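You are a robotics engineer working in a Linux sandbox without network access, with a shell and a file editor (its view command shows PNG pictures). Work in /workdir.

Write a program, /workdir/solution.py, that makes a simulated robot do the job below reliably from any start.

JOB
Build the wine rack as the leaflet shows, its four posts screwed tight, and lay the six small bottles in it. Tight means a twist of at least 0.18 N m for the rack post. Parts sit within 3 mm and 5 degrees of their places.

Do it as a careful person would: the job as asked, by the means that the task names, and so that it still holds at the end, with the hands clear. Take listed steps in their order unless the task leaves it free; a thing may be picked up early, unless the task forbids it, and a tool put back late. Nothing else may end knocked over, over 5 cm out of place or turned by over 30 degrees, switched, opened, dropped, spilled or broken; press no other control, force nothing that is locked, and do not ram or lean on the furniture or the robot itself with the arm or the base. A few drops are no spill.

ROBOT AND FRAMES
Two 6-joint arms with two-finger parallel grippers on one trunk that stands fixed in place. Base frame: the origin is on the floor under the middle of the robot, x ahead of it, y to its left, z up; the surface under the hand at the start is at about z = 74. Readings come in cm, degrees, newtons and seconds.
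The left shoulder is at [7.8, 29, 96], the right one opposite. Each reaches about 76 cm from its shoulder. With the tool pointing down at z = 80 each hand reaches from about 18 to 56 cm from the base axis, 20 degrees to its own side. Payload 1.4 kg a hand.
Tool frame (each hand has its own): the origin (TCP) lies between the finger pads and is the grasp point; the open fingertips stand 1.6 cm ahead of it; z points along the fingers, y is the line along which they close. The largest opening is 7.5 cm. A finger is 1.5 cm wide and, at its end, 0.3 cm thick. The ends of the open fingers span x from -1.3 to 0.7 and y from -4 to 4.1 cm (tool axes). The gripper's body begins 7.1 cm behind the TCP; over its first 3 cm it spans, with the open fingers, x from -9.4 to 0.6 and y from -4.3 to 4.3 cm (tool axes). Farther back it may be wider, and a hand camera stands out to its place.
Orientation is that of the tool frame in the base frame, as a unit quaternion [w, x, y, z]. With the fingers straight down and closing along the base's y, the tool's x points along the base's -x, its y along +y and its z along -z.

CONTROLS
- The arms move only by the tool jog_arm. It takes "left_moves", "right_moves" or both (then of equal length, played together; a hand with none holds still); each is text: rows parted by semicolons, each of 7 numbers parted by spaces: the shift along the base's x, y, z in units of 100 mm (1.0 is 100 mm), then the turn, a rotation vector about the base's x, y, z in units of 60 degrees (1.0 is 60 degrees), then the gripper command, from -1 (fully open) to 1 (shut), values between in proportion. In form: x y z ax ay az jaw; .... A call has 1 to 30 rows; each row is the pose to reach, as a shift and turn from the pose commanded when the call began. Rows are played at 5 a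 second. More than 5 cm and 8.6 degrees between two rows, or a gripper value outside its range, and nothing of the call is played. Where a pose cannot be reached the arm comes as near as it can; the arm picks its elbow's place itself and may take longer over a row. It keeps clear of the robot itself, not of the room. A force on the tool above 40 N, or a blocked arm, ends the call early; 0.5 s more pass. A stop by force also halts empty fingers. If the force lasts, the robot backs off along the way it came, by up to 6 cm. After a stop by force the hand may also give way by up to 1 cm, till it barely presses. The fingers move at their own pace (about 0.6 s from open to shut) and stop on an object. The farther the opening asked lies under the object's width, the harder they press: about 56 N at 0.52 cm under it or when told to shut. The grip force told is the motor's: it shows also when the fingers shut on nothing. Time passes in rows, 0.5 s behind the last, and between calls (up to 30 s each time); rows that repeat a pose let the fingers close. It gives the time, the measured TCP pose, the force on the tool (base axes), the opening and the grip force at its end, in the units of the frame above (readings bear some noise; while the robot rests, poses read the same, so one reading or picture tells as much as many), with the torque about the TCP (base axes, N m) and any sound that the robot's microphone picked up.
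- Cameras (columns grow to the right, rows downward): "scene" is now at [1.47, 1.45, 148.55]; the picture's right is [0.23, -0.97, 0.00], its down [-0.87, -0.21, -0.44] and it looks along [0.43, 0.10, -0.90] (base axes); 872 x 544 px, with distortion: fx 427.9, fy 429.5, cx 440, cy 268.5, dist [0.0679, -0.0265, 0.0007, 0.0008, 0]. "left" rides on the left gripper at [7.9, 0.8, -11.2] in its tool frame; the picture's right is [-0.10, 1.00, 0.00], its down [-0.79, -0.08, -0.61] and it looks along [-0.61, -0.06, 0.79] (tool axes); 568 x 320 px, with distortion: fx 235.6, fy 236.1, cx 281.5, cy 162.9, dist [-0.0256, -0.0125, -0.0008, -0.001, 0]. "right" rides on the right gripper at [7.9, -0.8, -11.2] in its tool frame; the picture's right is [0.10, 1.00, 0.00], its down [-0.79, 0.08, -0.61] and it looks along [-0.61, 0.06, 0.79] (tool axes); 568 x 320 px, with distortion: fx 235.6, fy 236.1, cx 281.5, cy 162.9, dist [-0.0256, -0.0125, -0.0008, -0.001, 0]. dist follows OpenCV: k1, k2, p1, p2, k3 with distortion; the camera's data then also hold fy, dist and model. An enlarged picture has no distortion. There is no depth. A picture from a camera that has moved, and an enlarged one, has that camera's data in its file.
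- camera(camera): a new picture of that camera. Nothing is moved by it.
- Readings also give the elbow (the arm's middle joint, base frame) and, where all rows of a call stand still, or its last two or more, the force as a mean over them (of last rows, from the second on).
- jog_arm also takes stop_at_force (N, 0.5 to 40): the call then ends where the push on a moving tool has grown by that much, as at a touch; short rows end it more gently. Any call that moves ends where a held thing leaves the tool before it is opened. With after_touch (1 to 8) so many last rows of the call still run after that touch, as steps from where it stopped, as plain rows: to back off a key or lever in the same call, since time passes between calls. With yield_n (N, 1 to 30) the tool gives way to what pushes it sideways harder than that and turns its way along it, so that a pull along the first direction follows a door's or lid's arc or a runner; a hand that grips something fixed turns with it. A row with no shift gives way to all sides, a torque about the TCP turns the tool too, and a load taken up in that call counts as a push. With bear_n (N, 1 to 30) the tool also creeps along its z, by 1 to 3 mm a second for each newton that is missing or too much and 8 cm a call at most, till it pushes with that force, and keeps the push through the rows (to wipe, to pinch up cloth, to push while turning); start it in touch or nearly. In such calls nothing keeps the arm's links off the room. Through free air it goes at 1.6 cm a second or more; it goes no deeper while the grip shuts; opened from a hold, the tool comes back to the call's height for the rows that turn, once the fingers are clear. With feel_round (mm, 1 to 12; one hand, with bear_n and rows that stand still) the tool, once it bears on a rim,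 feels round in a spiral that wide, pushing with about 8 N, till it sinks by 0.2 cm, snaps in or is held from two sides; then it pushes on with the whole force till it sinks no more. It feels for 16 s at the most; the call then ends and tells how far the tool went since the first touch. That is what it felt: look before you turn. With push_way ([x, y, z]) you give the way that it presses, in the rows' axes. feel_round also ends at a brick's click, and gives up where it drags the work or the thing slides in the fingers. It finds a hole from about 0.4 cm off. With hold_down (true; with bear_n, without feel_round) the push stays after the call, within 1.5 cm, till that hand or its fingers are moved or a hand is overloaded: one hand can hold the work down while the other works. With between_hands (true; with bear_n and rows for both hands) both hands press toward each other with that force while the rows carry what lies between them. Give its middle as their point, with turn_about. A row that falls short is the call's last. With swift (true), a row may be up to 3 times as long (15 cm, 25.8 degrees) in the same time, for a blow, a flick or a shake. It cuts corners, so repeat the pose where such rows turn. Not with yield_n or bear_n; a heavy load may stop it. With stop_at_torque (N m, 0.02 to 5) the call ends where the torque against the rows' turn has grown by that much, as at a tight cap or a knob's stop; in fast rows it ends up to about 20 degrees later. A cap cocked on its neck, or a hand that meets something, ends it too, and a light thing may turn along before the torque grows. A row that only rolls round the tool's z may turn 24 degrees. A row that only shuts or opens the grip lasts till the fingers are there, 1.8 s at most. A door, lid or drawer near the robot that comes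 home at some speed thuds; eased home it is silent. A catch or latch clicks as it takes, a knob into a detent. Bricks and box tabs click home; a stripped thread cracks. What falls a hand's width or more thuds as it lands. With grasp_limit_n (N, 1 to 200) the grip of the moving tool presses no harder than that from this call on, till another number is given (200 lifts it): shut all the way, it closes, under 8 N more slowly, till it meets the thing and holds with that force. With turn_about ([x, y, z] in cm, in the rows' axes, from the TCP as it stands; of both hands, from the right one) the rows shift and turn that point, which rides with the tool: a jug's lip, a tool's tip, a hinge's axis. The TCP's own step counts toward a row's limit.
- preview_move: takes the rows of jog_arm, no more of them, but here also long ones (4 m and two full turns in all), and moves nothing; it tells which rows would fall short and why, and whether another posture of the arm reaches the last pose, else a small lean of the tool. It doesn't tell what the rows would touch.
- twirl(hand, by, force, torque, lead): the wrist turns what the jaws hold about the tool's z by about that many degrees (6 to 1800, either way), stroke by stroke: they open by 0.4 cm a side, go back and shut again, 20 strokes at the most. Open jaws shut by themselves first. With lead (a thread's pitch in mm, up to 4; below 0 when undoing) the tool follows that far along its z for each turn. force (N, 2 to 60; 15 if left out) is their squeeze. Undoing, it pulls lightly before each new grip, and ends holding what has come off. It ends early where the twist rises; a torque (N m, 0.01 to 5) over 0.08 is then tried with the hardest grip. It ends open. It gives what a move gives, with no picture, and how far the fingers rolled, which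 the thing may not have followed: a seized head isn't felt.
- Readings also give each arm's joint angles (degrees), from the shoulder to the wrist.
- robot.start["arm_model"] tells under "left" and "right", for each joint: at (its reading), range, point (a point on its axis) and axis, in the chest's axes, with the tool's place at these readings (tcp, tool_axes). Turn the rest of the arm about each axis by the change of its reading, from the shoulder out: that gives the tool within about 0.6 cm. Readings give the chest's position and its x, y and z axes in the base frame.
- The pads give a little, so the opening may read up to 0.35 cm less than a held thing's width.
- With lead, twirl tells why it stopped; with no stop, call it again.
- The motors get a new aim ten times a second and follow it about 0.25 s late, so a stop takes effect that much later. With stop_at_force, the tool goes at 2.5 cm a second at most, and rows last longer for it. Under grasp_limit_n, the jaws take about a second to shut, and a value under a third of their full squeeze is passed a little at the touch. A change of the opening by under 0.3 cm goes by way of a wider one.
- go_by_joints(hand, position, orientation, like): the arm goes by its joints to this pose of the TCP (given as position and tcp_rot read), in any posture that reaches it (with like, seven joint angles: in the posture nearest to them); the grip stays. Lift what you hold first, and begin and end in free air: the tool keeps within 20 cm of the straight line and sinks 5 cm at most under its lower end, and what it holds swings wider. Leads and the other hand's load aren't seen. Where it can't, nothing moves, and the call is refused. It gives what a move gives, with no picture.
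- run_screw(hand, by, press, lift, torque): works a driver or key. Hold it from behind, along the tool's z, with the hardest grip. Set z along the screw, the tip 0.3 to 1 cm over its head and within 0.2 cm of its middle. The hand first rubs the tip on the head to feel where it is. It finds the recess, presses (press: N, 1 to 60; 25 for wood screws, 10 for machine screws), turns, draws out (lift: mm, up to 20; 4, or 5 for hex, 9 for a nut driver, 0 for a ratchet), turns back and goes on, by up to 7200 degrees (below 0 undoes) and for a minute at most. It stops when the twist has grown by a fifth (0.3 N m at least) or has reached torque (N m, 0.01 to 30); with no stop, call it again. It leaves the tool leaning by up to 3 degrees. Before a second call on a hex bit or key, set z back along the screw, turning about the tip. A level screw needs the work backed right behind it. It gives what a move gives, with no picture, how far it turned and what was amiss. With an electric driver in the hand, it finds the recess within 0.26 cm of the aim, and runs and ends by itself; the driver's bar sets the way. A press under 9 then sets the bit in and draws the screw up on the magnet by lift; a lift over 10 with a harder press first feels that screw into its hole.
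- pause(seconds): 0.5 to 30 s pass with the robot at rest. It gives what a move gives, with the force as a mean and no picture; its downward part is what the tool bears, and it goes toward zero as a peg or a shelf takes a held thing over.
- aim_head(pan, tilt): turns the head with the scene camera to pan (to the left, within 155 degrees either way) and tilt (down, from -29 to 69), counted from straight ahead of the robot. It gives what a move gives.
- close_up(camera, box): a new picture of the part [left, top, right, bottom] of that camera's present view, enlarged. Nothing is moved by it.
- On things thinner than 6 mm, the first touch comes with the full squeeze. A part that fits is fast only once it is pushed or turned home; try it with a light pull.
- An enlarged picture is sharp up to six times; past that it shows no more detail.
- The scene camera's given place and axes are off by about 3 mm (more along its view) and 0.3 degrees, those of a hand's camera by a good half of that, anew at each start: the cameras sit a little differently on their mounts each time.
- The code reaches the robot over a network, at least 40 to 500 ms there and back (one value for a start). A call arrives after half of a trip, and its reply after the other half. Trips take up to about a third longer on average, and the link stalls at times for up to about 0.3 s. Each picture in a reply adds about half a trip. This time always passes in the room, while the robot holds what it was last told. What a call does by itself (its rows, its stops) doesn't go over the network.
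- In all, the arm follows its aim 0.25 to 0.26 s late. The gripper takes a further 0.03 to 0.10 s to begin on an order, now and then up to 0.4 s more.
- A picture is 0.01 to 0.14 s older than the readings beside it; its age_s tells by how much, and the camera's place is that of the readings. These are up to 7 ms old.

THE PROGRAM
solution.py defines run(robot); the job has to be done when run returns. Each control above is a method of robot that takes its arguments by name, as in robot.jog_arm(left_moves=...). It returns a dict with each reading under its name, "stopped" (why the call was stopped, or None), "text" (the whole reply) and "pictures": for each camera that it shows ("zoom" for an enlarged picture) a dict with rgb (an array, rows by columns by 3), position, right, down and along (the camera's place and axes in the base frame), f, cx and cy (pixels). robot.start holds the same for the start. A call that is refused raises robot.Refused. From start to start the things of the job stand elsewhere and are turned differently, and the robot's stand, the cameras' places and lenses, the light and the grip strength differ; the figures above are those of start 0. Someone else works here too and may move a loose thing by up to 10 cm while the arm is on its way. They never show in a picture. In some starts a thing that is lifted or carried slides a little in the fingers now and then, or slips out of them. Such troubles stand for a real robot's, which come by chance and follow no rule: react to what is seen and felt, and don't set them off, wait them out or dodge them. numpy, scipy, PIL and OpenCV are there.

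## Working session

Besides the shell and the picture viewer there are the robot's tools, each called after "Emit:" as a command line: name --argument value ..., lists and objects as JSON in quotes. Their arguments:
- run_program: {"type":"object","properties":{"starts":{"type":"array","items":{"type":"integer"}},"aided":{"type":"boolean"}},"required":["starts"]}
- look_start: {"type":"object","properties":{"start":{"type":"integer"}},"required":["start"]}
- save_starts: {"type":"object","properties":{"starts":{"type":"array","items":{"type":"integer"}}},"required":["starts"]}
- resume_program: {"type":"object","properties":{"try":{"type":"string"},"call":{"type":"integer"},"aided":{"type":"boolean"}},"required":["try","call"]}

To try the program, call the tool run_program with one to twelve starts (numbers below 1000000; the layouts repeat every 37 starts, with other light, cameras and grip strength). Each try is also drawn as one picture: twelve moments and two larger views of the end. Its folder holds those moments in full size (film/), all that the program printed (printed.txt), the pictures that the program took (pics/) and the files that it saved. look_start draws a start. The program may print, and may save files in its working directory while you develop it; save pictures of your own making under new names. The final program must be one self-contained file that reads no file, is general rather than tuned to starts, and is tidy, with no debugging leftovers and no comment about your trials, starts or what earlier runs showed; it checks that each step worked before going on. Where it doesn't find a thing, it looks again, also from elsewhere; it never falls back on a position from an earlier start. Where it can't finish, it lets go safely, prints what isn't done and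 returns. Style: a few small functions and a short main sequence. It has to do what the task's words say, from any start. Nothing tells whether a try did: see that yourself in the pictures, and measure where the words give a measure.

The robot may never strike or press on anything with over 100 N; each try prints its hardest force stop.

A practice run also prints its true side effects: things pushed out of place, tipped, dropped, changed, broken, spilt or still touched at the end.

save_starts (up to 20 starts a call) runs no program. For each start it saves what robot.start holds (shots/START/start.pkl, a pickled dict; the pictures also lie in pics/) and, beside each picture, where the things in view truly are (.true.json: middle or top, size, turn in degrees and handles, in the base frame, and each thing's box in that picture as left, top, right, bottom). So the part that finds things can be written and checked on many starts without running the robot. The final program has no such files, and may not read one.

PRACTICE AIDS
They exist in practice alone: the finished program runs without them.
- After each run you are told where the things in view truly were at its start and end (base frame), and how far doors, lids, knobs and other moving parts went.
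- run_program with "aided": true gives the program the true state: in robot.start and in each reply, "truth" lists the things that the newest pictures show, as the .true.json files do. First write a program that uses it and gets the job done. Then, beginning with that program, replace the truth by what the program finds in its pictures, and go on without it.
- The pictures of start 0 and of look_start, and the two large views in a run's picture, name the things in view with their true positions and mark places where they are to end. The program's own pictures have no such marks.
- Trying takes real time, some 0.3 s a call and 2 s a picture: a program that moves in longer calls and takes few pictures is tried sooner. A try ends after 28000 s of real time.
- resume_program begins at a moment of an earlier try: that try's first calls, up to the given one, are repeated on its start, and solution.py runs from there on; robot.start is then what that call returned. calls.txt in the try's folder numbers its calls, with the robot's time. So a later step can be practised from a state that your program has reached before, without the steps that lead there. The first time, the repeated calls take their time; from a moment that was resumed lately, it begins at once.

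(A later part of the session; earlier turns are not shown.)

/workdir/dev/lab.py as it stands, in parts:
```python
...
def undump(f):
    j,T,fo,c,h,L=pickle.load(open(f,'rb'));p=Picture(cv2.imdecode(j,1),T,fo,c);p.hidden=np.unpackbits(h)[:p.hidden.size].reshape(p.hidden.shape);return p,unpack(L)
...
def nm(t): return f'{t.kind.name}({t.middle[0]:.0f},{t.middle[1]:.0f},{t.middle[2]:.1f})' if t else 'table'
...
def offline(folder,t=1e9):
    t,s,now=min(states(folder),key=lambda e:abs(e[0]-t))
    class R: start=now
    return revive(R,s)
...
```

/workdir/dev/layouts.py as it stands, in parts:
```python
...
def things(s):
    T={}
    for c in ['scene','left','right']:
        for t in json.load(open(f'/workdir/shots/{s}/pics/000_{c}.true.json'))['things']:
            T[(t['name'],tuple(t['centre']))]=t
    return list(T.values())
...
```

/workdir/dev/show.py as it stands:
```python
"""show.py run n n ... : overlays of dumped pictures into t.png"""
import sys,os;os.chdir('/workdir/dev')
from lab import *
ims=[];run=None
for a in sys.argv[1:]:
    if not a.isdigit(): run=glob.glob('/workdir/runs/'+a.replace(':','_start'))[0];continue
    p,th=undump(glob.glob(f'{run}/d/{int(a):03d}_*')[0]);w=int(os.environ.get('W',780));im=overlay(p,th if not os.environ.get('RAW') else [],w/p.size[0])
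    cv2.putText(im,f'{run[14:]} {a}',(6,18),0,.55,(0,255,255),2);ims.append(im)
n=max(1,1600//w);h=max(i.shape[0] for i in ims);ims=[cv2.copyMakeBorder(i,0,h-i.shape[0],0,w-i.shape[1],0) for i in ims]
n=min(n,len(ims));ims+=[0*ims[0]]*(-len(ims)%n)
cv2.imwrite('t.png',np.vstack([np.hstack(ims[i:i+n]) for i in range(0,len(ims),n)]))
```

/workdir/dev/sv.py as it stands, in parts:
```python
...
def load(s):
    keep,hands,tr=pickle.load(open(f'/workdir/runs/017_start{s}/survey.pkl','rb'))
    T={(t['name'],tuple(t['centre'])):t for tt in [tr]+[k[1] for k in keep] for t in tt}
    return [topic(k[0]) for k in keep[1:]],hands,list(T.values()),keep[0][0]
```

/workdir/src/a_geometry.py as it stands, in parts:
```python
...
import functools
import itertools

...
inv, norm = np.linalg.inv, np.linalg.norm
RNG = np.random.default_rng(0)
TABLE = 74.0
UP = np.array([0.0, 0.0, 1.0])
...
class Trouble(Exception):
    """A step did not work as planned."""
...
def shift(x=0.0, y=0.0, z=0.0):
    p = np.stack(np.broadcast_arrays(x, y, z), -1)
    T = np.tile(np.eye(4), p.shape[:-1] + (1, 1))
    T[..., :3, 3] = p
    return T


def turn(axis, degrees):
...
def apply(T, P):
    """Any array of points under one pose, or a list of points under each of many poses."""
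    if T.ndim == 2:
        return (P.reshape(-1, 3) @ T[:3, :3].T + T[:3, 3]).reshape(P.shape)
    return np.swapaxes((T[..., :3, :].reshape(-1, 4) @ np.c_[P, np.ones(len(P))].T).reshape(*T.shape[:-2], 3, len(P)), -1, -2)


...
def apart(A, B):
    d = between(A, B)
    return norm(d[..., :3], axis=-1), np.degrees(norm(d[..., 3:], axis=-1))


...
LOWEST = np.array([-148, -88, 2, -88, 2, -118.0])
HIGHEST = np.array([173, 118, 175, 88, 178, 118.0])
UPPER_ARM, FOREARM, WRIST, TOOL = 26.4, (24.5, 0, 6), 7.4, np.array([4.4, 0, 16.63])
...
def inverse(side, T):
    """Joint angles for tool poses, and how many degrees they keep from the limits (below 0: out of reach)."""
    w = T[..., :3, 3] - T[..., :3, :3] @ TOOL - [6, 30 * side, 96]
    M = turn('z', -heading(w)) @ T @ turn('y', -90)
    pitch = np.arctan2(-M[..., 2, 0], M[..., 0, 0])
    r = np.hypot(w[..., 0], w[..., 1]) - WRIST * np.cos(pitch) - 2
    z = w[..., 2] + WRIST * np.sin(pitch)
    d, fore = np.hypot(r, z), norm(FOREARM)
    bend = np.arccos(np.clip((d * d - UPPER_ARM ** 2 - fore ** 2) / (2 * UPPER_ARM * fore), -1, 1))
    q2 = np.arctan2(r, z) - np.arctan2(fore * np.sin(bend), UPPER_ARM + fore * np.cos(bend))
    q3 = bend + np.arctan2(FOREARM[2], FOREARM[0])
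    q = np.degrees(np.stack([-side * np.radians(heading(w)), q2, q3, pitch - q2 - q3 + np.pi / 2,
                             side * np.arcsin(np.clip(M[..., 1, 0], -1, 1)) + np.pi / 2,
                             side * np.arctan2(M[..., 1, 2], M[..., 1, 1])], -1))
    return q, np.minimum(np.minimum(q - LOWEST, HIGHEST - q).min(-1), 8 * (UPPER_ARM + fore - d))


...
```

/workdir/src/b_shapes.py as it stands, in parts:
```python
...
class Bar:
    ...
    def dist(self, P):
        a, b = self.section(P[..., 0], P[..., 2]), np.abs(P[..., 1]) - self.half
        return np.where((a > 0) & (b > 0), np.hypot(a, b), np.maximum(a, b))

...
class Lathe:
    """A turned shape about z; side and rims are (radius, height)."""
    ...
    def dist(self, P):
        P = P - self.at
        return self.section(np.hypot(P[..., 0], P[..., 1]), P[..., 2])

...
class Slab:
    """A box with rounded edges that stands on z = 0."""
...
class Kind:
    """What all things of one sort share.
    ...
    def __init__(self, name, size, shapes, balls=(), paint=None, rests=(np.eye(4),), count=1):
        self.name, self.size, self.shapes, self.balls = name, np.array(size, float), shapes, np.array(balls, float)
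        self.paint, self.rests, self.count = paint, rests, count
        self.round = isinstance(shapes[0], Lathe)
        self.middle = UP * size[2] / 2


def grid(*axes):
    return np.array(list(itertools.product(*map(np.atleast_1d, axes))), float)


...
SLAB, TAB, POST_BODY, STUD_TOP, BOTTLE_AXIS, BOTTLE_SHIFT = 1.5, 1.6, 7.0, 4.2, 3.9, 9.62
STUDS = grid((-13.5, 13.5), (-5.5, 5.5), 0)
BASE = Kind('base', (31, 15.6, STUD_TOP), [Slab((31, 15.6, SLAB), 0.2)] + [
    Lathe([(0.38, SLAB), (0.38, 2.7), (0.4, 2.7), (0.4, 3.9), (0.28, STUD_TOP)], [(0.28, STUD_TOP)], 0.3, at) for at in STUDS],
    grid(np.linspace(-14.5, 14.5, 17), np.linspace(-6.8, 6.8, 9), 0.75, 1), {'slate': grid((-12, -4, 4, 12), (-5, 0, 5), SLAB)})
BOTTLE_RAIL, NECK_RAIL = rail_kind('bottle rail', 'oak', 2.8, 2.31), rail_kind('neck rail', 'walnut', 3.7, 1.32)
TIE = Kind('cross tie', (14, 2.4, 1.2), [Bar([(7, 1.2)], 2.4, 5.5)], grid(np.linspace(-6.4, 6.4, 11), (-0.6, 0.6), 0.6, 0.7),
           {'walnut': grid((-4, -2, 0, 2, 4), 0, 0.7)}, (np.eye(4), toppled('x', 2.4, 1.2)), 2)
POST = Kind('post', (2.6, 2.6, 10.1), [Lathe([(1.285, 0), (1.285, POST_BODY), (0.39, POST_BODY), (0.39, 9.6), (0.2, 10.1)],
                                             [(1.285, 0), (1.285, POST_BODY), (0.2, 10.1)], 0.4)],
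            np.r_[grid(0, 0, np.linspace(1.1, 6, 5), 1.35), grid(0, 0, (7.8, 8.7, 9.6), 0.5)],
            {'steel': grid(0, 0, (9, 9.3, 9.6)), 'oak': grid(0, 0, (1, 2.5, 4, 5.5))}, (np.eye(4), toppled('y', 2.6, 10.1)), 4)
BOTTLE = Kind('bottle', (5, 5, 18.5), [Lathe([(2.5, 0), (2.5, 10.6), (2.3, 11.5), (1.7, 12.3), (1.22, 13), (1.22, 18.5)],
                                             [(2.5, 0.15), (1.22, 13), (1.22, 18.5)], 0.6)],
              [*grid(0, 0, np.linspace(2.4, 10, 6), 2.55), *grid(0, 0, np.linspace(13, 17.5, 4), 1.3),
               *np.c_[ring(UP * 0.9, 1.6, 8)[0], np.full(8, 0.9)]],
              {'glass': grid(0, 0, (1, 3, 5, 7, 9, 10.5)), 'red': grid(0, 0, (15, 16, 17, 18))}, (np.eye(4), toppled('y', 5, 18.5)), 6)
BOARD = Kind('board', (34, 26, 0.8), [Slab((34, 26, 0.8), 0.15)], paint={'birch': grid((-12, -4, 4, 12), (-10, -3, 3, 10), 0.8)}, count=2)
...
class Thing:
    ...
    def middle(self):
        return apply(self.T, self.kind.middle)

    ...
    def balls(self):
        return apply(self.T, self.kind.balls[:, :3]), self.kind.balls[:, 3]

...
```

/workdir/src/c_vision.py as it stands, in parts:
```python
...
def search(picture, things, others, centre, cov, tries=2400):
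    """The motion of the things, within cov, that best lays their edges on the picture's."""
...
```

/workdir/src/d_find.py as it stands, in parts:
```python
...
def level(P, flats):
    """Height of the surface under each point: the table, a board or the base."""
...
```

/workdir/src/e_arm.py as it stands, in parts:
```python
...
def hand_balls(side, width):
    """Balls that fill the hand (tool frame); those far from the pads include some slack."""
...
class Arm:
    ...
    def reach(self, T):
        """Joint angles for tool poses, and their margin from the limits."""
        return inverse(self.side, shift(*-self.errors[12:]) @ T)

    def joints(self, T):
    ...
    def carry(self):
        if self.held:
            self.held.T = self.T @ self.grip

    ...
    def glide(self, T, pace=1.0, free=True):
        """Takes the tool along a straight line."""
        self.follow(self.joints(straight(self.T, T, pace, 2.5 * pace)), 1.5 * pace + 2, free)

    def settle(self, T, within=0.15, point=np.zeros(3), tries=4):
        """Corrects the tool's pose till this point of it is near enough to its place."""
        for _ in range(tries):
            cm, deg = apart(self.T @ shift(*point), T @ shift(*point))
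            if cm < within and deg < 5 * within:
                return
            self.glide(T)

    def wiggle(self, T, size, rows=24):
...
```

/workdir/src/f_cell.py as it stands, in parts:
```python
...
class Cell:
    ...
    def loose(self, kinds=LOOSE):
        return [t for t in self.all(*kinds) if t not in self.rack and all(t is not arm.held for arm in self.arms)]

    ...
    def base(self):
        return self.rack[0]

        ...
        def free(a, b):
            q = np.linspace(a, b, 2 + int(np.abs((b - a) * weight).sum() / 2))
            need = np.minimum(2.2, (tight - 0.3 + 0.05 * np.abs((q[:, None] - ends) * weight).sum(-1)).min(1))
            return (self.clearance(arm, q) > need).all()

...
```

```bash
cd /workdir
python - <<'E'
import re
p='src/a_geometry.py';s=open(p).read()
s=s.replace('''    """Joint angles for tool poses, and how many degrees they keep from the limits (below 0: out of reach)."""''','''    """Joint angles for tool poses, and how many cm farther the arm could stretch (below 0: out of reach)."""''')
s=s.replace('''    return q, np.minimum(np.minimum(q - LOWEST, HIGHEST - q).min(-1), 8 * (UPPER_ARM + fore - d))''','''    return q, UPPER_ARM + fore - d''')
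open(p,'w').write(s)
p='src/e_arm.py';s=open(p).read()
s=s.replace('''        return inverse(self.side, shift(*-self.errors[12:]) @ T)
''','''        q, spare = inverse(self.side, shift(*-self.errors[12:]) @ T)
        return q, np.minimum(np.minimum(q - self.offset - LOWEST, HIGHEST - q + self.offset).min(-1), 8 * spare)
''')
s=s.replace('''    def settle(self, T, within=0.15, point=np.zeros(3), tries=4):
        """Corrects the tool's pose till this point of it is near enough to its place."""
        for _ in range(tries):
            cm, deg = apart(self.T @ shift(*point), T @ shift(*point))
            if cm < within and deg < 5 * within:
                return
            self.glide(T)
''','''    def settle(self, T, within, points=np.zeros((1, 3)), tries=5):
        """Corrects the tool's pose till these points of it are near enough to their places; height counts half."""
        for _ in range(tries):
            if norm((apply(T, points) - apply(self.T, points)) * [1, 1, 0.5], axis=1).max() < within and apart(T, self.T)[1] < 8 * within:
                return
            self.glide(T)
''')
open(p,'w').write(s)
p='src/b_shapes.py';s=open(p).read()
s=s.replace('''        self.middle = UP * size[2] / 2
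''','''        self.middle = UP * size[2] / 2
        self.symmetries = turn('z', np.arange(0, 360, 15 if self.round else 180))
''')
s=s.replace('''BASE = Kind('base', (31, 15.6, STUD_TOP), [Slab((31, 15.6, SLAB), 0.2)] + [
    Lathe([(0.38, SLAB), (0.38, 2.7), (0.4, 2.7), (0.4, 3.9), (0.28, STUD_TOP)], [(0.28, STUD_TOP)], 0.3, at) for at in STUDS],
    grid(np.linspace(-14.5, 14.5, 17), np.linspace(-6.8, 6.8, 9), 0.75, 1), {'slate': grid((-12, -4, 4, 12), (-5, 0, 5), SLAB)})''',
'''STUD_SHAPE = [(0.38, SLAB), (0.38, 2.7), (0.4, 2.7), (0.4, 3.9), (0.28, STUD_TOP)], [(0.28, STUD_TOP)], 0.3
STUD = Kind('stud', (0.8, 0.8, STUD_TOP), [Lathe(*STUD_SHAPE)])
BASE = Kind('base', (31, 15.6, STUD_TOP), [Slab((31, 15.6, SLAB), 0.2), *(Lathe(*STUD_SHAPE, at) for at in STUDS)],
            grid(np.linspace(-14.5, 14.5, 17), np.linspace(-6.8, 6.8, 9), 0.75, 1), {'slate': grid((-12, -4, 4, 12), (-5, 0, 5), SLAB)})''')
s=s.replace('''{'walnut': grid((-4, -2, 0, 2, 4), 0, 0.7)}''','''{'walnut': grid((-4, -2, 0, 2, 4), 0, 0.7), 'wood': grid((-6, 0, 6), (-2.3, 2.3), 0.6)}''')
open(p,'w').write(s)
p='src/c_vision.py';s=open(p).read()
s=s.replace('''           'red':''','''           'wood': [((-1.1, -0.12, -0.25), (0.9, 0.07, 0.45))],
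           'red':''')
open(p,'w').write(s)
E
cat > src/g_plan.py <<'E'


# ---------------------------------------------------------------- planning how a thing gets to its place

APPROACH, LIFT = 7.0, 5.0
RELAY, BLOCKED, UNCHECKED = 3.0, 10.0, 1.0


class Grasp(NamedTuple):
    """The tool's pose in the thing's frame, what lies between the pads, and whether the thing can be built in like this."""
    G: np.ndarray
    width: float
    cost: float
    final: bool = False


def round_grasp(height, tilt, roll, back=0.0):
    """tilt is counted from the thing's top; with roll 0 the camera is on the side of its top."""
    return shift(back, 0, height) @ turn('y', 180 + tilt) @ turn('z', roll)


def bar_grasps(width, floor, places):
    """Across a bar, with the fingertips at the height floor; places holds x, cost and final."""
    grasps = []
    for (x, cost, final), tilt in itertools.product(places, (0, -15, 15, -30, 30, -45)):
        G = turn('y', 180 + tilt)
        lowest = apply(G, grid((-0.8, 0.7), 0, 1.6))[:, 2].min()
        grasps.append(Grasp(shift(x, 0, floor - lowest) @ G, width, cost + (tilt / 30) ** 2, final))
    return grasps


RAIL_GRASPS = bar_grasps(2.0, 0.7, [(-3.75, 0, True), (3.75, 0, True), (-10.6, 3, False), (10.6, 3, False)])
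GRASPS = {
    BOTTLE_RAIL: RAIL_GRASPS,
    NECK_RAIL: RAIL_GRASPS,
    TIE: bar_grasps(2.4, 0.15, [(0, 0, True), (-2.5, 0.8, True), (2.5, 0.8, True), (-5.5, 2, False), (5.5, 2, False)]),
    POST: [Grasp(round_grasp(5.2, 15, 180), 2.5, 0, True)]
    + [Grasp(round_grasp(5.2, tilt, roll), 2.5, 0.3) for tilt in (0, 35, 50) for roll in (0, 180)]
    + [Grasp(round_grasp(4.5, tilt, roll, 0.7), 2.5, 1) for tilt in (50, 90, 125) for roll in (0, 180)],
    BOTTLE: [Grasp(round_grasp(7.5, tilt, roll), 5.0, abs(tilt - 65) / 60, True) for tilt in (42, 52, 62, 90, 115) for roll in (0, 180)]
    + [Grasp(round_grasp(3.5, tilt, roll), 5.0, 2) for tilt in (120, 140) for roll in (0, 180)]
    + [Grasp(round_grasp(16, tilt, roll), 2.45, 1.5) for tilt, roll in ((0, 0), (30, 180), (60, 180), (90, 0))],
    STUD: [Grasp(round_grasp(3.5, tilt, 180), 0.8, abs(tilt - 15) / 40) for tilt in (0, 15, 35)]}


class Step(NamedTuple):
    """The arm takes the thing with the tool at source and lets go of it at goal. blockers would be in the way."""
    cost: float
    arm: Arm
    thing: Thing
    grasp: Grasp
    source: np.ndarray
    goal: np.ndarray
    final: bool
    blockers: list


def strain(margin):
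    return np.where(margin > 2, 2.5 * np.exp(-margin.clip(0) / 6), np.inf)


def judge(cell, arm, thing, T, grasp, sweep=1, opening=1.4):
    """Cost of each symmetric way to hold the thing at T, and for each the loose things in the way.

    With sweep, so many ways in a row have to be free."""
    tools = T @ thing.kind.symmetries @ grasp.G
    ways = np.stack([tools @ shift(z=-d) for d in np.linspace(0, APPROACH, 4)] + [shift(z=d) @ tools for d in (LIFT / 2, LIFT)], 1)
    q, margin = arm.reach(ways)
    centres, radii = arm.balls(q, grasp.width + opening)
    gaps = {t: gap.min(1) for t, gap in cell.gaps(centres, radii, [thing]).items()}
    gaps[thing] = (Thing(thing.kind, T).dist(centres[:, :4], 7.0) - radii).min((1, 2)) + 0.3
    costs, blocked = strain(margin.min(1)), {}
    for other, gap in gaps.items():
        if other is None or other is thing or other.kind in (BOARD, BASE):
            costs += np.where(gap > -0.05, 0.3 * np.exp(-gap.clip(0) / 0.5), np.inf)
        elif other in cell.loose():
            blocked[other] = gap < 0.2
            costs += np.where(blocked[other], BLOCKED, 3 * np.exp(-gap.clip(0) / 0.6))
        else:
            gap = gap - (other not in cell.rack)
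            costs += np.where(gap > 0.1, 3 * np.exp(-gap.clip(0) / 0.6), np.inf)
    worst = np.argmax([np.roll(costs, k) for k in range(sweep)], 0)
    worst = (np.arange(len(costs)) - worst) % len(costs)
    return costs[worst], [[t for t in blocked if blocked[t][k]] for k in worst]


def rough_costs(arm, kind, poses):
    """For each pose and grasp, a guess at the cost that heeds only the arm's reach and the table."""
    tools = poses[:, None, None] @ kind.symmetries @ np.array([g.G for g in GRASPS[kind]])[:, None]
    hand = hand_balls(arm.side, 4.0)[::3]
    above = (tools[..., 2, :3] @ hand[:, :3].T - hand[:, 3]).min(-1) + tools[..., 2, 3] > TABLE - 0.3
    costs = np.full(above.shape, np.inf)
    costs[above] = strain(np.minimum(arm.reach(tools[above])[1], arm.reach(shift(z=LIFT) @ tools[above])[1]))
    return costs.min(-1) + UNCHECKED


def free_spots(cell, thing, rests, count=60):
    """Poses in which the thing may be put down, on the boards, between them or on the base, and their costs."""
    flats, kind = cell.all(BOARD, BASE), thing.kind
    corners = np.vstack([apply(t.T, grid((-1, 1), (-1, 1), 0) * t.kind.size / 2) for t in flats])
    low, high = corners.min(0) - [0, 9, 0], corners.max(0) + [3, 9, 0]
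    place = RNG.uniform(low, high, (25 * count, 3))
    place[:, 2] = level(place, flats)
    T = shift(*place.T) @ turn('z', RNG.uniform(0, 360, len(place))) @ np.array(rests)[RNG.integers(len(rests), size=len(place))]
    centres, radii = apply(T, kind.balls[:, :3]), kind.balls[:, 3]
    foot = np.concatenate([centres[:, ::2] + d for d in grid((-1, 1), (-1, 1), 0) * (0.5 + 0.4 * kind.size[1])], 1)
    even = ((level(foot, flats) == place[:, 2:]) & ((foot > low) & (foot < high))[..., :2].all(-1)).all(1)
    T, centres = T[even], centres[even]
    gap = np.min([np.full(len(T), 9)] + [g for t, g in cell.gaps(centres, radii, [thing, *flats]).items() if t], 0)
    studs = apply(cell.base.T, STUDS + UP * 3)
    gap = np.minimum(gap, (norm(centres[:, :, None] - studs, axis=-1).min(2) - radii).min(1))
    T, gap = T[gap > 1.5][:count * 3], gap[gap > 1.5][:count * 3]
    return T, np.exp(-gap / 4) + 1.5 * (T[:, 2, 2] < 0.5) + norm(T[:, :3, 3] - thing.middle, axis=1) / 60


def cheapest_chain(costs, spots):
    """costs[pose, hold]: pose 0 is the start, then come so many spots for regrasping, then the goals.

    Gives the least cost and the chain of (pose, hold), each pair of which is one carry."""
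    holds = range(costs.shape[1])
    between_costs, goal_costs = costs[1:1 + spots], costs[1 + spots:]
    so_far, chains, best = costs[0], [[(0, h)] for h in holds], (np.inf, [])
    for _ in range(3):
        total = so_far + goal_costs
        goal, hold = np.unravel_index(total.argmin(), total.shape)
        best = min(best, (total[goal, hold], chains[hold] + [(1 + spots + goal, hold)]), key=lambda pair: pair[0])
        if not spots:
            break
        down = so_far + between_costs
        up = down.min(1, keepdims=True) + between_costs + RELAY
        chains = [chains[down[s].argmin()] + [(1 + s, down[s].argmin()), (1 + s, h)] for h, s in enumerate(up.argmin(0))]
        so_far = up.min(0)
    return best


def first_step(cell, thing, goals, goal_costs, final, relays, limit=np.inf):
    """The first carry of the cheapest way to one of the goals, or None. Only the holds that look best are judged in full."""
    kind = thing.kind
    spots, spot_costs = free_spots(cell, thing, kind.rests[:1 + kind.round]) if relays else (np.zeros((0, 4, 4)), [])
    poses, holds = np.concatenate([thing.T[None], spots, goals]), list(itertools.product(cell.arms, GRASPS[kind]))
    extra = (np.r_[0, spot_costs, goal_costs][:, None] + [grasp.cost for _, grasp in holds]) / 2
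    if final:
        extra[1 + len(spots):, [not grasp.final for _, grasp in holds]] = np.inf
    costs, judged = np.hstack([rough_costs(arm, kind, poses) for arm in cell.arms]) + extra, {}
    while True:
        total, chain = cheapest_chain(costs, len(spots))
        fresh = [link for link in chain if link not in judged]
        if total >= limit:
            return None
        if not fresh:
            break
        pose, hold = fresh[0] if fresh[-1][0] <= len(spots) or fresh[0][0] == 0 else fresh[-1]
        arm, grasp = holds[hold]
        ways, blockers = judge(cell, arm, thing, poses[pose], grasp, 7 if final and kind is POST and pose > len(spots) else 1)
        judged[pose, hold] = poses[pose] @ kind.symmetries[ways.argmin()], blockers[ways.argmin()]
        costs[pose, hold] = ways.min() + extra[pose, hold]
        if len(judged) % 100 == 0:
            costs += [[2.0 * ((p, h) not in judged) for h in range(len(holds))] for p in range(len(poses))]
    (arm, grasp), (source, here), (goal, there) = holds[chain[0][1]], judged[chain[0]], judged[chain[1]]
    blockers = here + there + judged[chain[-1]][1]
    return Step(total, arm, thing, grasp, source, goal, final and len(chain) == 2, blockers)


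def best_step(cell, things, goals, goal_costs=None, final=True):
    """The best next carry for getting one of the things to one of the goals."""
    best, goal_costs = None, np.zeros(len(goals)) if goal_costs is None else goal_costs
    for relays, thing in itertools.product((False, True), things * bool(len(goals))):
        if not (relays and best and best.cost < RELAY + 4 * UNCHECKED):
            best = first_step(cell, thing, goals, goal_costs, final, relays, best.cost if best else 4 * BLOCKED) or best
    if not best:
        raise Trouble(f'no way to move a {things[0].kind.name}')
    return best


def step_aside(cell, thing):
    """A carry that takes the thing away from where it is, and keeps it from the rack and the strip between the boards."""
    spots, costs = free_spots(cell, thing, thing.kind.rests[:1 + (thing.T[2, 2] < 0.5 and thing.kind.round)], 120)
    sideways = np.abs(apply(spots, thing.kind.balls[:, :3])[..., 1] - building_site(cell)[1, 3]).min(1)
    ok = (sideways > 22) & (norm(spots[:, :3, 3] - thing.T[:3, 3], axis=1) > 10)
    crowding = 4 * np.exp((22 - sideways) / 8) * (thing.kind is BOTTLE)
    return best_step(cell, [thing], spots[ok], (2 * costs + crowding)[ok], final=False)


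def building_site(cell):
    """Where both arms reach the base well: crosswise between the boards, its y pointing away from the robot."""
    boards = cell.all(BOARD)
    y = np.mean([t.middle[1] for t in boards]) if len(boards) == 2 else cell.base.middle[1]
    return shift(37, y, TABLE) @ turn('z', -90)
E
sed -i 's/^import itertools$/import itertools\nfrom typing import NamedTuple/' src/a_geometry.py
cat > src/j_job.py <<'E'


# ---------------------------------------------------------------- the job

def rail_slots(z):
    return [(BOTTLE_RAIL, [shift(0, 5.5, z)]), (NECK_RAIL, [shift(0, -5.5, z)])]


def bottle_slots(z):
    return [(BOTTLE, [shift(x, BOTTLE_SHIFT, z + BOTTLE_AXIS) @ turn('x', 90) for x in (-7.5, 0, 7.5)])]


UPPER = SLAB + TAB + POST_BODY
LEAFLET_STEPS = {'the lower rails': rail_slots(SLAB),
                 'the posts': [(POST, [shift(x, y, SLAB + TAB) for x, y, _ in STUDS])],
                 'the lower bottles': bottle_slots(SLAB),
                 'the upper rails': rail_slots(UPPER),
                 'the cross ties': [(TIE, [shift(x, 0, UPPER + TAB) @ turn('z', 90) for x in (-13.5, 13.5)])],
                 'the upper bottles': bottle_slots(UPPER)}
E
cat > dev/t8.py <<'E'
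"""dry run of the planner: things jump to their goals"""
from lab import *
import lab
def dry(c):
    n=0;c.base.T=building_site(c);t0=time.process_time();out=[]
    for t in c.loose():
        if (c.base.dist(t.balls[0])-t.balls[1]).min()<.5:
            sp,_=free_spots(c,t,t.kind.rests[:1]);t.T=sp[np.argmax(np.abs(sp[:,1,3]-c.base.T[1,3])>25)];out.append('(cleared '+t.kind.name+')')
    for name,groups in LEAFLET_STEPS.items():
        for kind,slots in groups:
            slots=list(slots);k=0
            while slots and c.loose([kind]):
                k+=1
                if k>14: out.append('LOOP');return out
                try:
                    s=best_step(c,c.loose([kind]),c.base.T@np.array(slots));tag=''
                    while s.blockers and len(tag)<3: s=step_aside(c,s.blockers[0]);tag+='!'
                except Trouble as e: out.append(f'FAIL {e} {[nm(t) for t in c.loose([kind])]}');break
                a=nm(s.thing);s.thing.T=s.goal;gi=[g is s.grasp for g in GRASPS[s.thing.kind]].index(True)
                if s.final: c.rack.append(s.thing);slots.pop(int(np.argmin([norm((c.base.T@x)[:3,3]-s.goal[:3,3]) for x in slots])))
                out.append(f'{tag}{a if not s.final or s.cost>4 else a[0]}{s.arm.name[0].upper()}{gi}:{s.cost:.1f}'+('' if s.final else '>'+nm(s.thing)[len(s.thing.kind.name):]))
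    return out+[f'{time.process_time()-t0:.0f}s']
for f in sys.argv[1:]:
    c=offline(f);c.rack=c.all(BASE);print(f,*dry(c),flush=True)
E
cd dev; python t8.py 018_start0 018_start12
```

```text
018_start0 bL0:1.1 nL0:1.0 pR0:1.1 pR0:1.8 pL0:1.3 pL0:1.0 bL4:1.8 bottle(35,54,83.3)L4:4.3 bottle(47,56,83.2)L4:5.1 bR7:3.2 nR0:1.8 cL0:1.5 cR0:1.4 bR4:2.2 bottle(24,-8,83.3)L16:10.1>(31,-21,84.0) bR4:3.3 bottle(67,-42,76.5)R11:15.5>(34,-26,77.3) bottle(34,-26,77.3)R6:6.5 12s
018_start12 (cleared post) bL3:3.1 nL0:1.2 pR0:1.6 pL0:1.3 pR0:1.0 post(34,-54,79.0)R4:7.1>(37,-8,80.5) pL0:1.2 bL4:2.0 bottle(54,35,84.0)L4:4.3 bottle(38,-50,84.0)R4:4.3 bottle rail(61,-6,75.4)L5:5.0 nR0:1.5 !bottle(41,-42,84.0)R5:1.6>(43,-56,83.2) cR1:1.2 FAIL no way to move a cross tie ['cross tie(60,33,75.4)'] bL4:2.1 bR2:2.4 bottle(60,-64,76.5)R13:13.6>(48,-38,77.3) bR4:3.9 6s
```

```bash
cd /workdir; python - <<'E'
p='src/g_plan.py';s=open(p).read()
a=s.index('def first_step');b=s.index('def best_step')
s=s[:a]+'''def starting_poses(thing):
    """A bar may also be taken as if it were rolled a little: the pads turn it to fit."""
    rolls = np.array([0] if thing.kind.round else [0, -12, 12])
    return thing.T @ shift(z=np.abs(rolls) / 30) @ turn('x', rolls), np.abs(rolls) / 3


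def first_step(cell, thing, goals, goal_costs, final, relays, limit):
    """The first carry of the cheapest way to one of the goals, or None. Only the holds that look best are judged in full."""
    kind, (starts, start_costs) = thing.kind, starting_poses(thing)
    spots, spot_costs = free_spots(cell, thing, kind.rests[:1 + kind.round]) if relays else (np.zeros((0, 4, 4)), [])
    poses, holds = np.concatenate([starts, spots, goals]), list(itertools.product(cell.arms, GRASPS[kind]))
    first_spot, first_goal = len(starts), len(starts) + len(spots)
    extra = (np.r_[start_costs, spot_costs, goal_costs][:, None] + [grasp.cost for _, grasp in holds]) / 2
    extra[first_goal:, [final and not grasp.final for _, grasp in holds]] = np.inf
    costs, judged = np.hstack([rough_costs(arm, kind, poses) for arm in cell.arms]) + extra, {}
    while True:
        total, chain = cheapest_chain(costs, first_spot, first_goal)
        fresh = [link for link in chain if link not in judged]
        if total >= limit:
            return None
        if not fresh:
            break
        pose, hold = min(fresh, key=lambda link: first_spot <= link[0] < first_goal)
        arm, grasp = holds[hold]
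        ways, blockers = judge(cell, arm, thing, poses[pose], grasp, 7 if final and kind is POST and pose >= first_goal else 1)
        judged[pose, hold] = poses[pose] @ kind.symmetries[ways.argmin()], blockers[ways.argmin()]
        costs[pose, hold] = ways.min() + extra[pose, hold]
        if len(judged) % 100 == 0:
            costs += [[2.0 * ((p, h) not in judged) for h in range(len(holds))] for p in range(len(poses))]
    (arm, grasp), (source, here), (goal, there) = holds[chain[0][1]], judged[chain[0]], judged[chain[1]]
    return Step(total, arm, thing, grasp, source, goal, final and len(chain) == 2, here + there + judged[chain[-1]][1])


'''+s[b:]
a=s.index('def cheapest_chain');b=s.index('def starting_poses')
s=s[:a]+'''def cheapest_chain(costs, first_spot, first_goal):
    """costs[pose, hold] lists the starts, then the spots for regrasping, then the goals.

    Gives the least cost and the chain of (pose, hold), each pair of which is one carry."""
    starts, spots, goals = np.split(costs, [first_spot, first_goal])
    so_far, chains, best = starts.min(0), [[(s, h)] for h, s in enumerate(starts.argmin(0))], (np.inf, [])
    for _ in range(3):
        total = so_far + goals
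        goal, hold = np.unravel_index(total.argmin(), total.shape)
        if total.min() < best[0]:
            best = total.min(), chains[hold] + [(first_goal + goal, hold)]
        if not len(spots):
            break
        down = so_far + spots
        up, came = down.min(1, keepdims=True) + spots + RELAY, down.argmin(1)
        so_far, chains = up.min(0), [chains[came[s]] + [(first_spot + s, came[s]), (first_spot + s, h)] for h, s in enumerate(up.argmin(0))]
    return best


'''+s[b:]
open(p,'w').write(s)
p='src/b_shapes.py';s=open(p).read()
s=s.replace('''        self.symmetries = turn''','''        self.ends = grid(0, 0, (0, 0.8 * size[2])) if self.round else grid((1.5 - size[0] / 2, size[0] / 2 - 1.5), 0, 0)
        self.symmetries = turn''')
open(p,'w').write(s)
E
cd dev; (python t8.py 018_start0 018_start12 018_start1 018_start3 018_start6 018_start9 > o1.txt 2>&1 &  python t8.py 018_start13 018_start14 018_start25 018_start26 018_start28 018_start31 > o2.txt 2>&1; wait); cat o1.txt o2.txt
```

```text
018_start0 bL0:1.1 nL0:1.0 pR0:1.1 pR0:1.8 pL0:1.3 pL0:1.0 bL4:1.8 bottle(35,54,83.3)L4:4.3 bottle(47,56,83.2)L4:5.1 bR7:3.2 nR0:1.8 cL0:1.5 cR0:1.4 bR4:2.2 bottle(24,-8,83.3)L16:10.1>(31,-21,84.0) bR4:3.3 bottle(67,-42,76.5)R11:15.5>(34,-26,77.3) bottle(34,-26,77.3)R6:6.5 12s
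018_start12 (cleared post) bL3:3.1 nL0:1.2 pR0:1.6 pL0:1.3 pR0:1.0 post(34,-54,79.0)R4:7.1>(37,-8,80.5) pL0:1.2 bL4:2.0 bottle(54,35,84.0)L4:4.3 bottle(38,-50,84.0)R4:4.3 bottle rail(61,-6,75.4)L5:5.0 nR0:1.5 cL0:3.4 cross tie(54,-39,75.4)R6:5.2 bR4:2.1 bL4:3.2 bottle(60,-64,76.5)R13:13.8>(54,-40,77.3) bottle(54,-40,77.3)R6:5.5 4s
018_start1 (cleared post) bL0:1.3 nL0:1.0 pR0:1.6 pR0:1.5 post(21,36,79.8)L3:6.1>(26,31,79.8) pL0:1.1 post(43,26,76.1)L7:7.4>(36,34,79.8) pL0:1.2 bL4:2.5 bottle(49,-36,84.0)R4:5.2 bottle(23,-25,84.1)R4:5.5 bottle rail(31,-47,75.4)R9:4.3 nR0:1.8 cR0:1.6 cL1:2.1 bL0:2.5 bottle(36,61,76.5)L7:9.6>(30,36,77.3) bL4:3.2 bottle(64,-21,76.5)R9:13.3>(37,-31,77.3) bottle(37,-31,77.3)R6:4.8 11s
018_start3 (cleared bottle) bR6:1.1 nR0:1.2 pL0:1.1 pL0:2.3 pR0:2.1 post(51,-36,76.1)R9:16.5>(39,-34,76.1) post(39,-34,76.1)R7:9.0>(51,-24,79.0) pR0:1.3 bL4:2.1 bottle(40,31,84.0)L4:4.4 bottle(19,-51,84.0)R4:4.6 bR9:2.4 nR0:1.2 cL0:1.9 cR12:3.8 bR4:2.2 bottle(20,24,84.0)L0:4.4 bottle(66,-50,76.5)R11:13.0>(38,-42,77.3) bR6:3.4 9s
018_start6 bL0:2.7 nL0:1.0 pR0:1.1 pR0:1.0 pL0:1.1 pL0:1.1 bL4:1.8 bottle(34,51,83.2)L4:4.2 bottle(46,55,83.3)L4:4.4 bR1:3.9 nL1:2.8 cL0:1.5 FAIL no way to move a cross tie ['cross tie(68,-62,75.2)'] bR4:2.1 bR4:2.7 bR4:3.4 5s
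018_start9 (cleared post) bR0:1.4 nL0:1.2 pL0:1.2 pR0:1.5 pL0:1.4 post(44,45,79.8)L1:6.8>(24,5,79.0) pR0:1.3 bL4:1.9 bottle(24,-38,84.0)R2:5.7 bottle(38,41,84.0)L2:5.8 bL1:1.4 nR1:1.9 cR3:2.6 FAIL no way to move a cross tie ['cross tie(71,-64,75.2)'] bR0:2.5 bottle(41,-55,76.5)R6:5.4 bottle(28,60,76.5)L7:9.2>(40,39,77.3) bL4:2.7 8s
018_start13 bL0:1.5 nL0:1.2 pR0:1.2 post(61,2,79.0)L6:6.0>(52,13,79.0) pL0:1.2 post(62,47,79.0)L6:7.4>(51,23,79.8) pL0:1.0 FAIL no way to move a post ['post(75,-32,79.0)'] bL4:2.1 bL4:2.4 bottle(34,-52,83.2)R4:4.3 bR1:1.7 nR0:1.8 cL0:1.5 cR1:1.8 bR4:2.1 bL4:3.2 bottle(67,-33,83.3)R2:5.2 5s
018_start14 (cleared neck rail) bR0:1.5 nR0:1.1 pR0:1.5 pR0:1.2 pL0:1.0 !bottle rail(35,14,76.2)R0:5.1>(36,-36,76.2) post(34,18,76.1)L10:18.0>(35,12,76.1) post(35,12,76.1)R7:8.8>(51,-4,79.0) pR0:1.4 bR4:2.0 bottle(32,41,83.2)L4:4.3 bottle(34,-60,83.2)R4:4.4 bR0:1.5 neck rail(24,-16,75.8)R0:5.6 cR0:1.5 cL1:1.7 bottle(39,44,76.5)L6:4.5 bottle(24,20,77.3)L8:10.5>(31,21,77.3) bR4:3.6 bottle(66,-52,76.5)R11:13.1>(39,-43,77.3) bR6:3.8 15s
018_start25 (cleared bottle) (cleared post) bL0:1.1 nL0:1.0 pR0:1.2 pR0:1.3 pL0:1.0 post(42,53,75.3)L10:15.4>(58,16,75.3) post(58,16,75.3)L7:7.4>(53,7,79.0) pL0:1.2 bL4:2.0 bottle(52,37,84.0)L4:4.3 bottle(39,-47,83.2)R4:4.3 bR1:2.0 nR1:2.4 cR1:1.5 cL0:1.2 bR4:2.1 bottle(62,-29,83.2)R0:4.0 bottle(70,-37,76.5)R11:15.2>(30,-31,77.3) bottle(30,-31,77.3)R4:5.6 6s
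018_start26 bL0:1.6 nL0:1.3 post(20,-10,79.0)R3:10.2>(37,0,80.5) pL0:1.5 post(58,-37,75.3)R12:18.0>(25,-1,75.3) post(25,-1,75.3)L7:8.1>(38,9,80.5) pL0:1.3 FAIL no way to move a post ['post(19,10,79.0)', 'post(59,-55,75.3)'] bL4:1.9 bL4:2.6 bottle(48,-53,83.2)R4:4.9 bR7:1.5 nR0:1.3 cL0:1.7 cross tie(50,-10,74.6)R12:6.2 bR2:2.4 bottle(22,41,84.0)L0:4.3 bottle(37,-60,76.5)R7:9.7>(46,-36,77.3) bR4:3.1 17s
018_start28 (cleared bottle) (cleared bottle) bL0:1.2 nL0:1.0 pL0:0.9 pR0:1.4 post(28,-37,79.8)R3:7.0>(45,-47,79.0) pR0:0.9 post(54,56,79.0)L4:5.4>(47,54,79.0) pL0:1.1 bR4:1.9 bottle(33,55,83.2)L4:4.2 bottle(33,-38,84.0)R4:4.6 bR1:2.2 nR7:1.4 cL0:2.1 cR5:3.6 bR4:2.2 bL4:3.2 bL0:3.8 7s
018_start31 (cleared post) (cleared post) bL1:2.0 nL0:0.9 pR0:1.3 pL0:1.1 pL0:1.0 pR0:2.0 bR4:2.0 bottle(37,51,83.2)L4:4.2 bottle(46,37,84.0)L4:4.5 bR1:1.6 nR3:2.8 cR7:3.5 cL5:3.4 bR0:2.5 bottle(42,-54,76.5)R6:5.8 bottle(47,61,76.5)L7:10.8>(40,34,77.3) bottle(40,34,77.3)L6:4.2 7s
```

```bash
cd /workdir/dev; cat > t7.py <<'E'
from lab import *
import re
data=pickle.load(open(glob.glob('/workdir/runs/016_*/prev.pkl')[0],'rb'))
c=offline('018_start3');arm=c.arms[1];arm.errors[:]=0
rows=[]
for q,g,t in data:
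    P,r=arm.balls(q,7.5);d=np.min([f.dist(P,9.)-r for f in c.fixed],0);k=d.argmin()
    body="robot's body" in t; ok='every row' in t
    m=re.search(r'row ([0-9, ]+) \(',t)
    if body or ok: rows.append((round(d[k],1),'ok  ' if ok else 'BODY',P[k],r[k],m and m.group(1)[:12]))
rows.sort(key=lambda r:r[0])
for r in rows:
    if (r[1]=='ok  ' and r[0]<0.5) or (r[1]=='BODY' and r[0]>-1.5): print(*r)
print(len(rows))
c=offline('018_start26');c.rack=c.all(BASE);c.base.T=building_site(c)
t=[t for t in c.all(POST) if norm(t.middle[:2]-[19,10])<2][0]
for arm in c.arms:
  for g in GRASPS[POST][:7]:
    w,b=judge(c,arm,t,t.T,g);print(arm.name,w.min())
E
python t7.py
```

```text
-3.8 ok   [ 6.59 -6.65 99.68] 2.4 None
-3.1 ok   [  9.81 -35.84  98.85] 2.4 None
-2.7 ok   [ 12.2  -25.87  97.82] 2.4 None
-2.5 ok   [ 12.21 -42.17  88.42] 2.4 None
-2.3 ok   [ 12.64 -30.18  99.88] 2.4 None
-1.9 ok   [14.22  6.56 86.76] 0.19756097560975608 None
-1.6 ok   [ 16.04 -42.85  87.64] 1.1475 None
-1.5 ok   [ 12.93 -11.51  87.15] 0.19756097560975608 None
-1.5 ok   [ 15.27 -25.87  86.76] 0.28536585365853656 None
-1.4 BODY [17.55 -4.87 81.62] 2.4 20
-1.3 ok   [  9.22 -45.06  87.92] 1.401 None
-1.3 ok   [ 15.38 -40.39  87.27] 0.19756097560975608 None
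-1.3 BODY [ 17.63 -37.79  82.66] 2.4 20
-1.1 ok   [ 16.84 -34.86  81.05] 1.401 None
-1.1 ok   [15.87 -8.09 87.3 ] 0.5078048780487805 None
-1.1 BODY [ 17.77 -30.04  84.94] 2.4 20
-0.8 ok   [ 15.93 -23.02  85.1 ] 0.19756097560975608 None
-0.7 ok   [18.14 -9.42 88.76] 2.4 None
-0.7 ok   [ 16.02 -38.97  87.96] 0.19756097560975608 None
-0.7 ok   [  6.69  -9.69 103.44] 2.4 None
-0.7 ok   [ -0.31 -13.32 112.81] 6.0 None
-0.6 ok   [16.1  -6.51 76.57] 0.19756097560975608 None
-0.6 ok   [ 16.09 -20.9   87.05] 0.19756097560975608 None
-0.5 ok   [ 16.93 -44.65  89.24] 1.401 None
-0.5 BODY [  7.8  -29.36 101.91] 2.4 19, 20
-0.4 ok   [ 13.05 -18.44  90.51] 2.4 None
-0.3 ok   [ 15.9  -43.58  90.63] 2.4 None
-0.1 ok   [16.15 -4.69 88.62] 0.19756097560975608 None
-0.1 ok   [ 16.64 -10.53  79.23] 0.19756097560975608 None
0.1 ok   [ 17.33 -46.19  85.93] 1.401 None
0.2 ok   [ 19.1  -38.98  87.28] 2.4 None
0.2 ok   [ 16.89 -35.55  85.91] 0.19756097560975608 None
0.3 ok   [ 16.96 -34.32  74.8 ] 0.19756097560975608 None
0.3 ok   [16.98 -4.41 88.7 ] 0.19756097560975608 None
0.4 ok   [ 19.31 -11.45  81.95] 2.4 None
1.7 BODY [  8.6 -28.  104.1] 2.4 20
219
left inf
left inf
left inf
left 2.8861983796505637
left inf
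left inf
left inf
right inf
right inf
right inf
right inf
right inf
right inf
right inf
```

```bash
cd /workdir/dev; W=790 python show.py 018:26 1 2 4 8
```

```text
(no output)
```

View /workdir/dev/t.png

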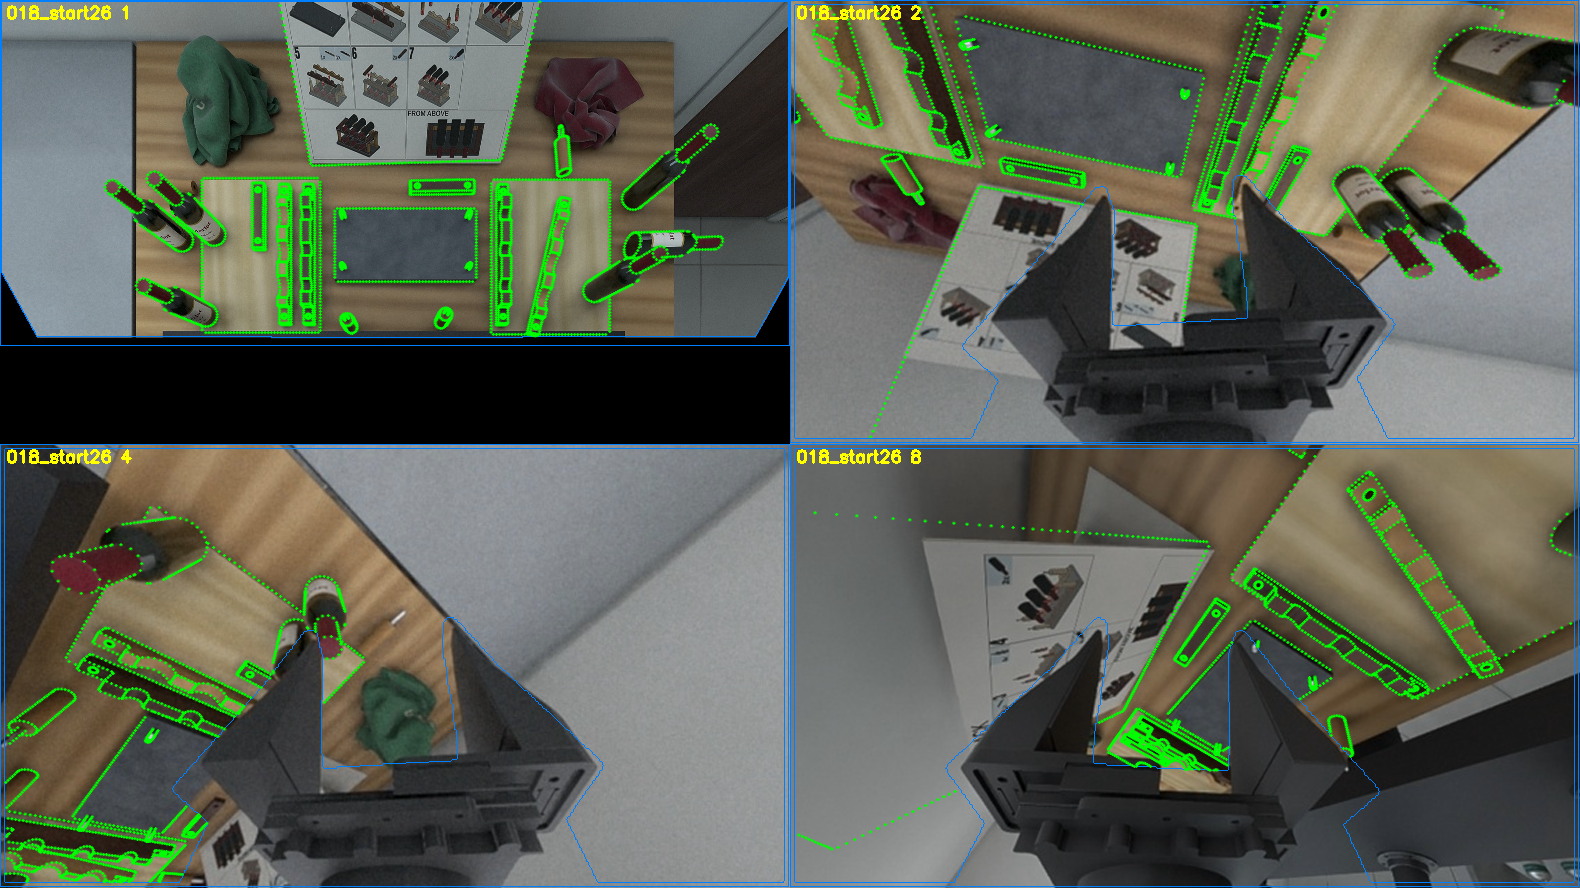

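```bash
cd /workdir/dev; cat > t7.py <<'E'
from lab import *
c=offline('018_start26');c.rack=c.all(BASE);c.base.T=building_site(c);print(c.base.T)
for arm in c.arms:
  print(arm.offset,arm.errors[12:])
  for s in LEAFLET_STEPS['the posts'][0][1]:
    w,b=judge(c,arm,c.all(POST)[0],c.base.T@s,GRASPS[POST][0]);print(arm.name,(c.base.T@s)[:2,3],w.round(1))
# leaflet height
p,th=undump(glob.glob('/workdir/runs/018_start26/d/002*')[0]);L=[t for t in th if t.kind is LEAFLET][0]
k=p.size[0]/790
for u in ((902-790,358),(1172-790,395),(978-790,186),(1198-790,224)):
    u=np.array(u)*k;ray=np.r_[(u-p.centre)/p.f,1]@p.T[:3,:3].T;Ti=inv(L.T);o=apply(Ti,p.eye);d=Ti[:3,:3]@ray;print(o-d*o[2]/d[2])
p,th=undump(glob.glob('/workdir/runs/018_start26/d/008*')[0]);L=[t for t in th if t.kind is LEAFLET][0]
for u in ((922-790,540-444),(1214-790,547-444),(1088-790,467-444)):
    u=np.array(u)*k;ray=np.r_[(u-p.centre)/p.f,1]@p.T[:3,:3].T;Ti=inv(L.T);o=apply(Ti,p.eye);d=Ti[:3,:3]@ray;print(o-d*o[2]/d[2])
print(L.T)
E
python t7.py; grep look ../runs/018_start26/log.txt | cut -c1-200
```

```text
[[ 0.    1.    0.   37.  ]
 [-1.    0.    0.   -2.34]
 [ 0.    0.    1.   74.  ]
 [ 0.    0.    0.    1.  ]]
[-0.35  0.07 -0.48  0.6  -0.24  0.97] [-0.49  0.07  0.05]
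left [31.5  11.16] [inf inf inf inf inf inf inf inf inf 0.8 0.6 0.6 0.6 0.6 0.6 0.6 0.6 0.6 0.8 0.7 0.6 0.6 0.7 1.9]
left [42.5  11.16] [inf inf inf inf inf inf inf inf inf 1.5 0.7 0.6 0.6 0.6 0.6 0.6 0.6 0.6 0.6 0.6 0.6 0.6 0.6 0.8]
left [ 31.5  -15.84] [inf inf inf inf inf inf inf inf inf inf inf inf inf 2.1 2.  2.2 inf inf inf inf inf inf inf inf]
left [ 42.5  -15.84] [inf inf inf inf inf inf inf inf inf inf inf inf inf inf inf inf inf inf inf inf inf inf inf inf]
[ 0.62 -0.18 -0.31  0.3   2.28  0.65] [-0.77  0.56  0.04]
right [31.5  11.16] [0.7 0.8 0.8 1.  1.7 inf inf inf inf inf inf inf inf inf inf inf 1.4 1.1 1.  0.8 0.7 0.7 0.7 0.7]
right [42.5  11.16] [inf inf inf inf inf inf inf inf inf inf inf inf inf inf inf inf inf inf inf inf inf inf inf inf]
right [ 31.5  -15.84] [0.6 0.6 0.6 1.5 inf inf inf inf inf inf inf inf inf 0.9 0.6 0.6 0.6 0.7 0.8 0.6 0.6 0.6 0.6 0.6]
right [ 42.5  -15.84] [0.6 0.6 0.8 inf inf inf inf inf inf inf inf inf 1.6 0.6 0.6 0.6 0.6 0.6 0.6 0.6 0.6 0.6 0.6 0.6]
[  7.73 -21.55   0.  ]
[ 6.23 21.16  0.  ]
[-22.52 -21.34   0.  ]
[-22.62  21.36  -0.  ]
[  7.   -19.72   0.  ]
[-24.68 -20.24   0.  ]
[ -3.42 -25.88   0.  ]
[[ 0.5  -0.06 -0.86 66.81]
 [-0.    1.   -0.06 -2.71]
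 [ 0.86  0.03  0.5  94.25]
 [ 0.    0.    0.    1.  ]]
   33.8  look l 2 ok moved [-0.43  0.01  0.11  0.25 -0.09  1.28] off [ 0.32 -0.76  0.52  0.25  0.43  1.56] [-0.11 -0.04 -0.03] sup 0.86 1611
   40.0  look l 4 ok moved [-0.21  0.28 -0.09 -1.34 -0.3  -0.05] off [-0.42  0.01 -0.36  0.59 -1.03  1.  ] [-0.46  0.07  0.11] sup 0.84 710
   44.5  look l 5 ok moved [-0.09  0.38  0.06  0.59 -0.    0.2 ] off [-0.54 -0.03 -0.45  0.74 -0.02  0.85] [-0.49  0.07  0.05] sup 0.77 1199
   63.0  look r 6 ok moved [-0.53  0.4   0.13 -2.19 -1.77 -0.39] off [ 2.23 -0.7   0.13  0.21  3.11  2.24] [-0.15  0.17 -0.01] sup 0.86 1352
   68.2  look r 7 ok moved [-0.99 -0.42 -0.17  0.92  0.18  0.07] off [ 0.49 -0.23 -0.24  0.41  2.01  0.56] [-0.77  0.56  0.04] sup 0.80 863
   72.7  look r 8 ok moved [ 0.17 -0.63 -0.06 -0.74 -0.02 -0.25] off [-0.02 -0.23  0.08  0.09  2.9   0.09] [-0.66  0.64  0.11] sup 0.83 1198
```

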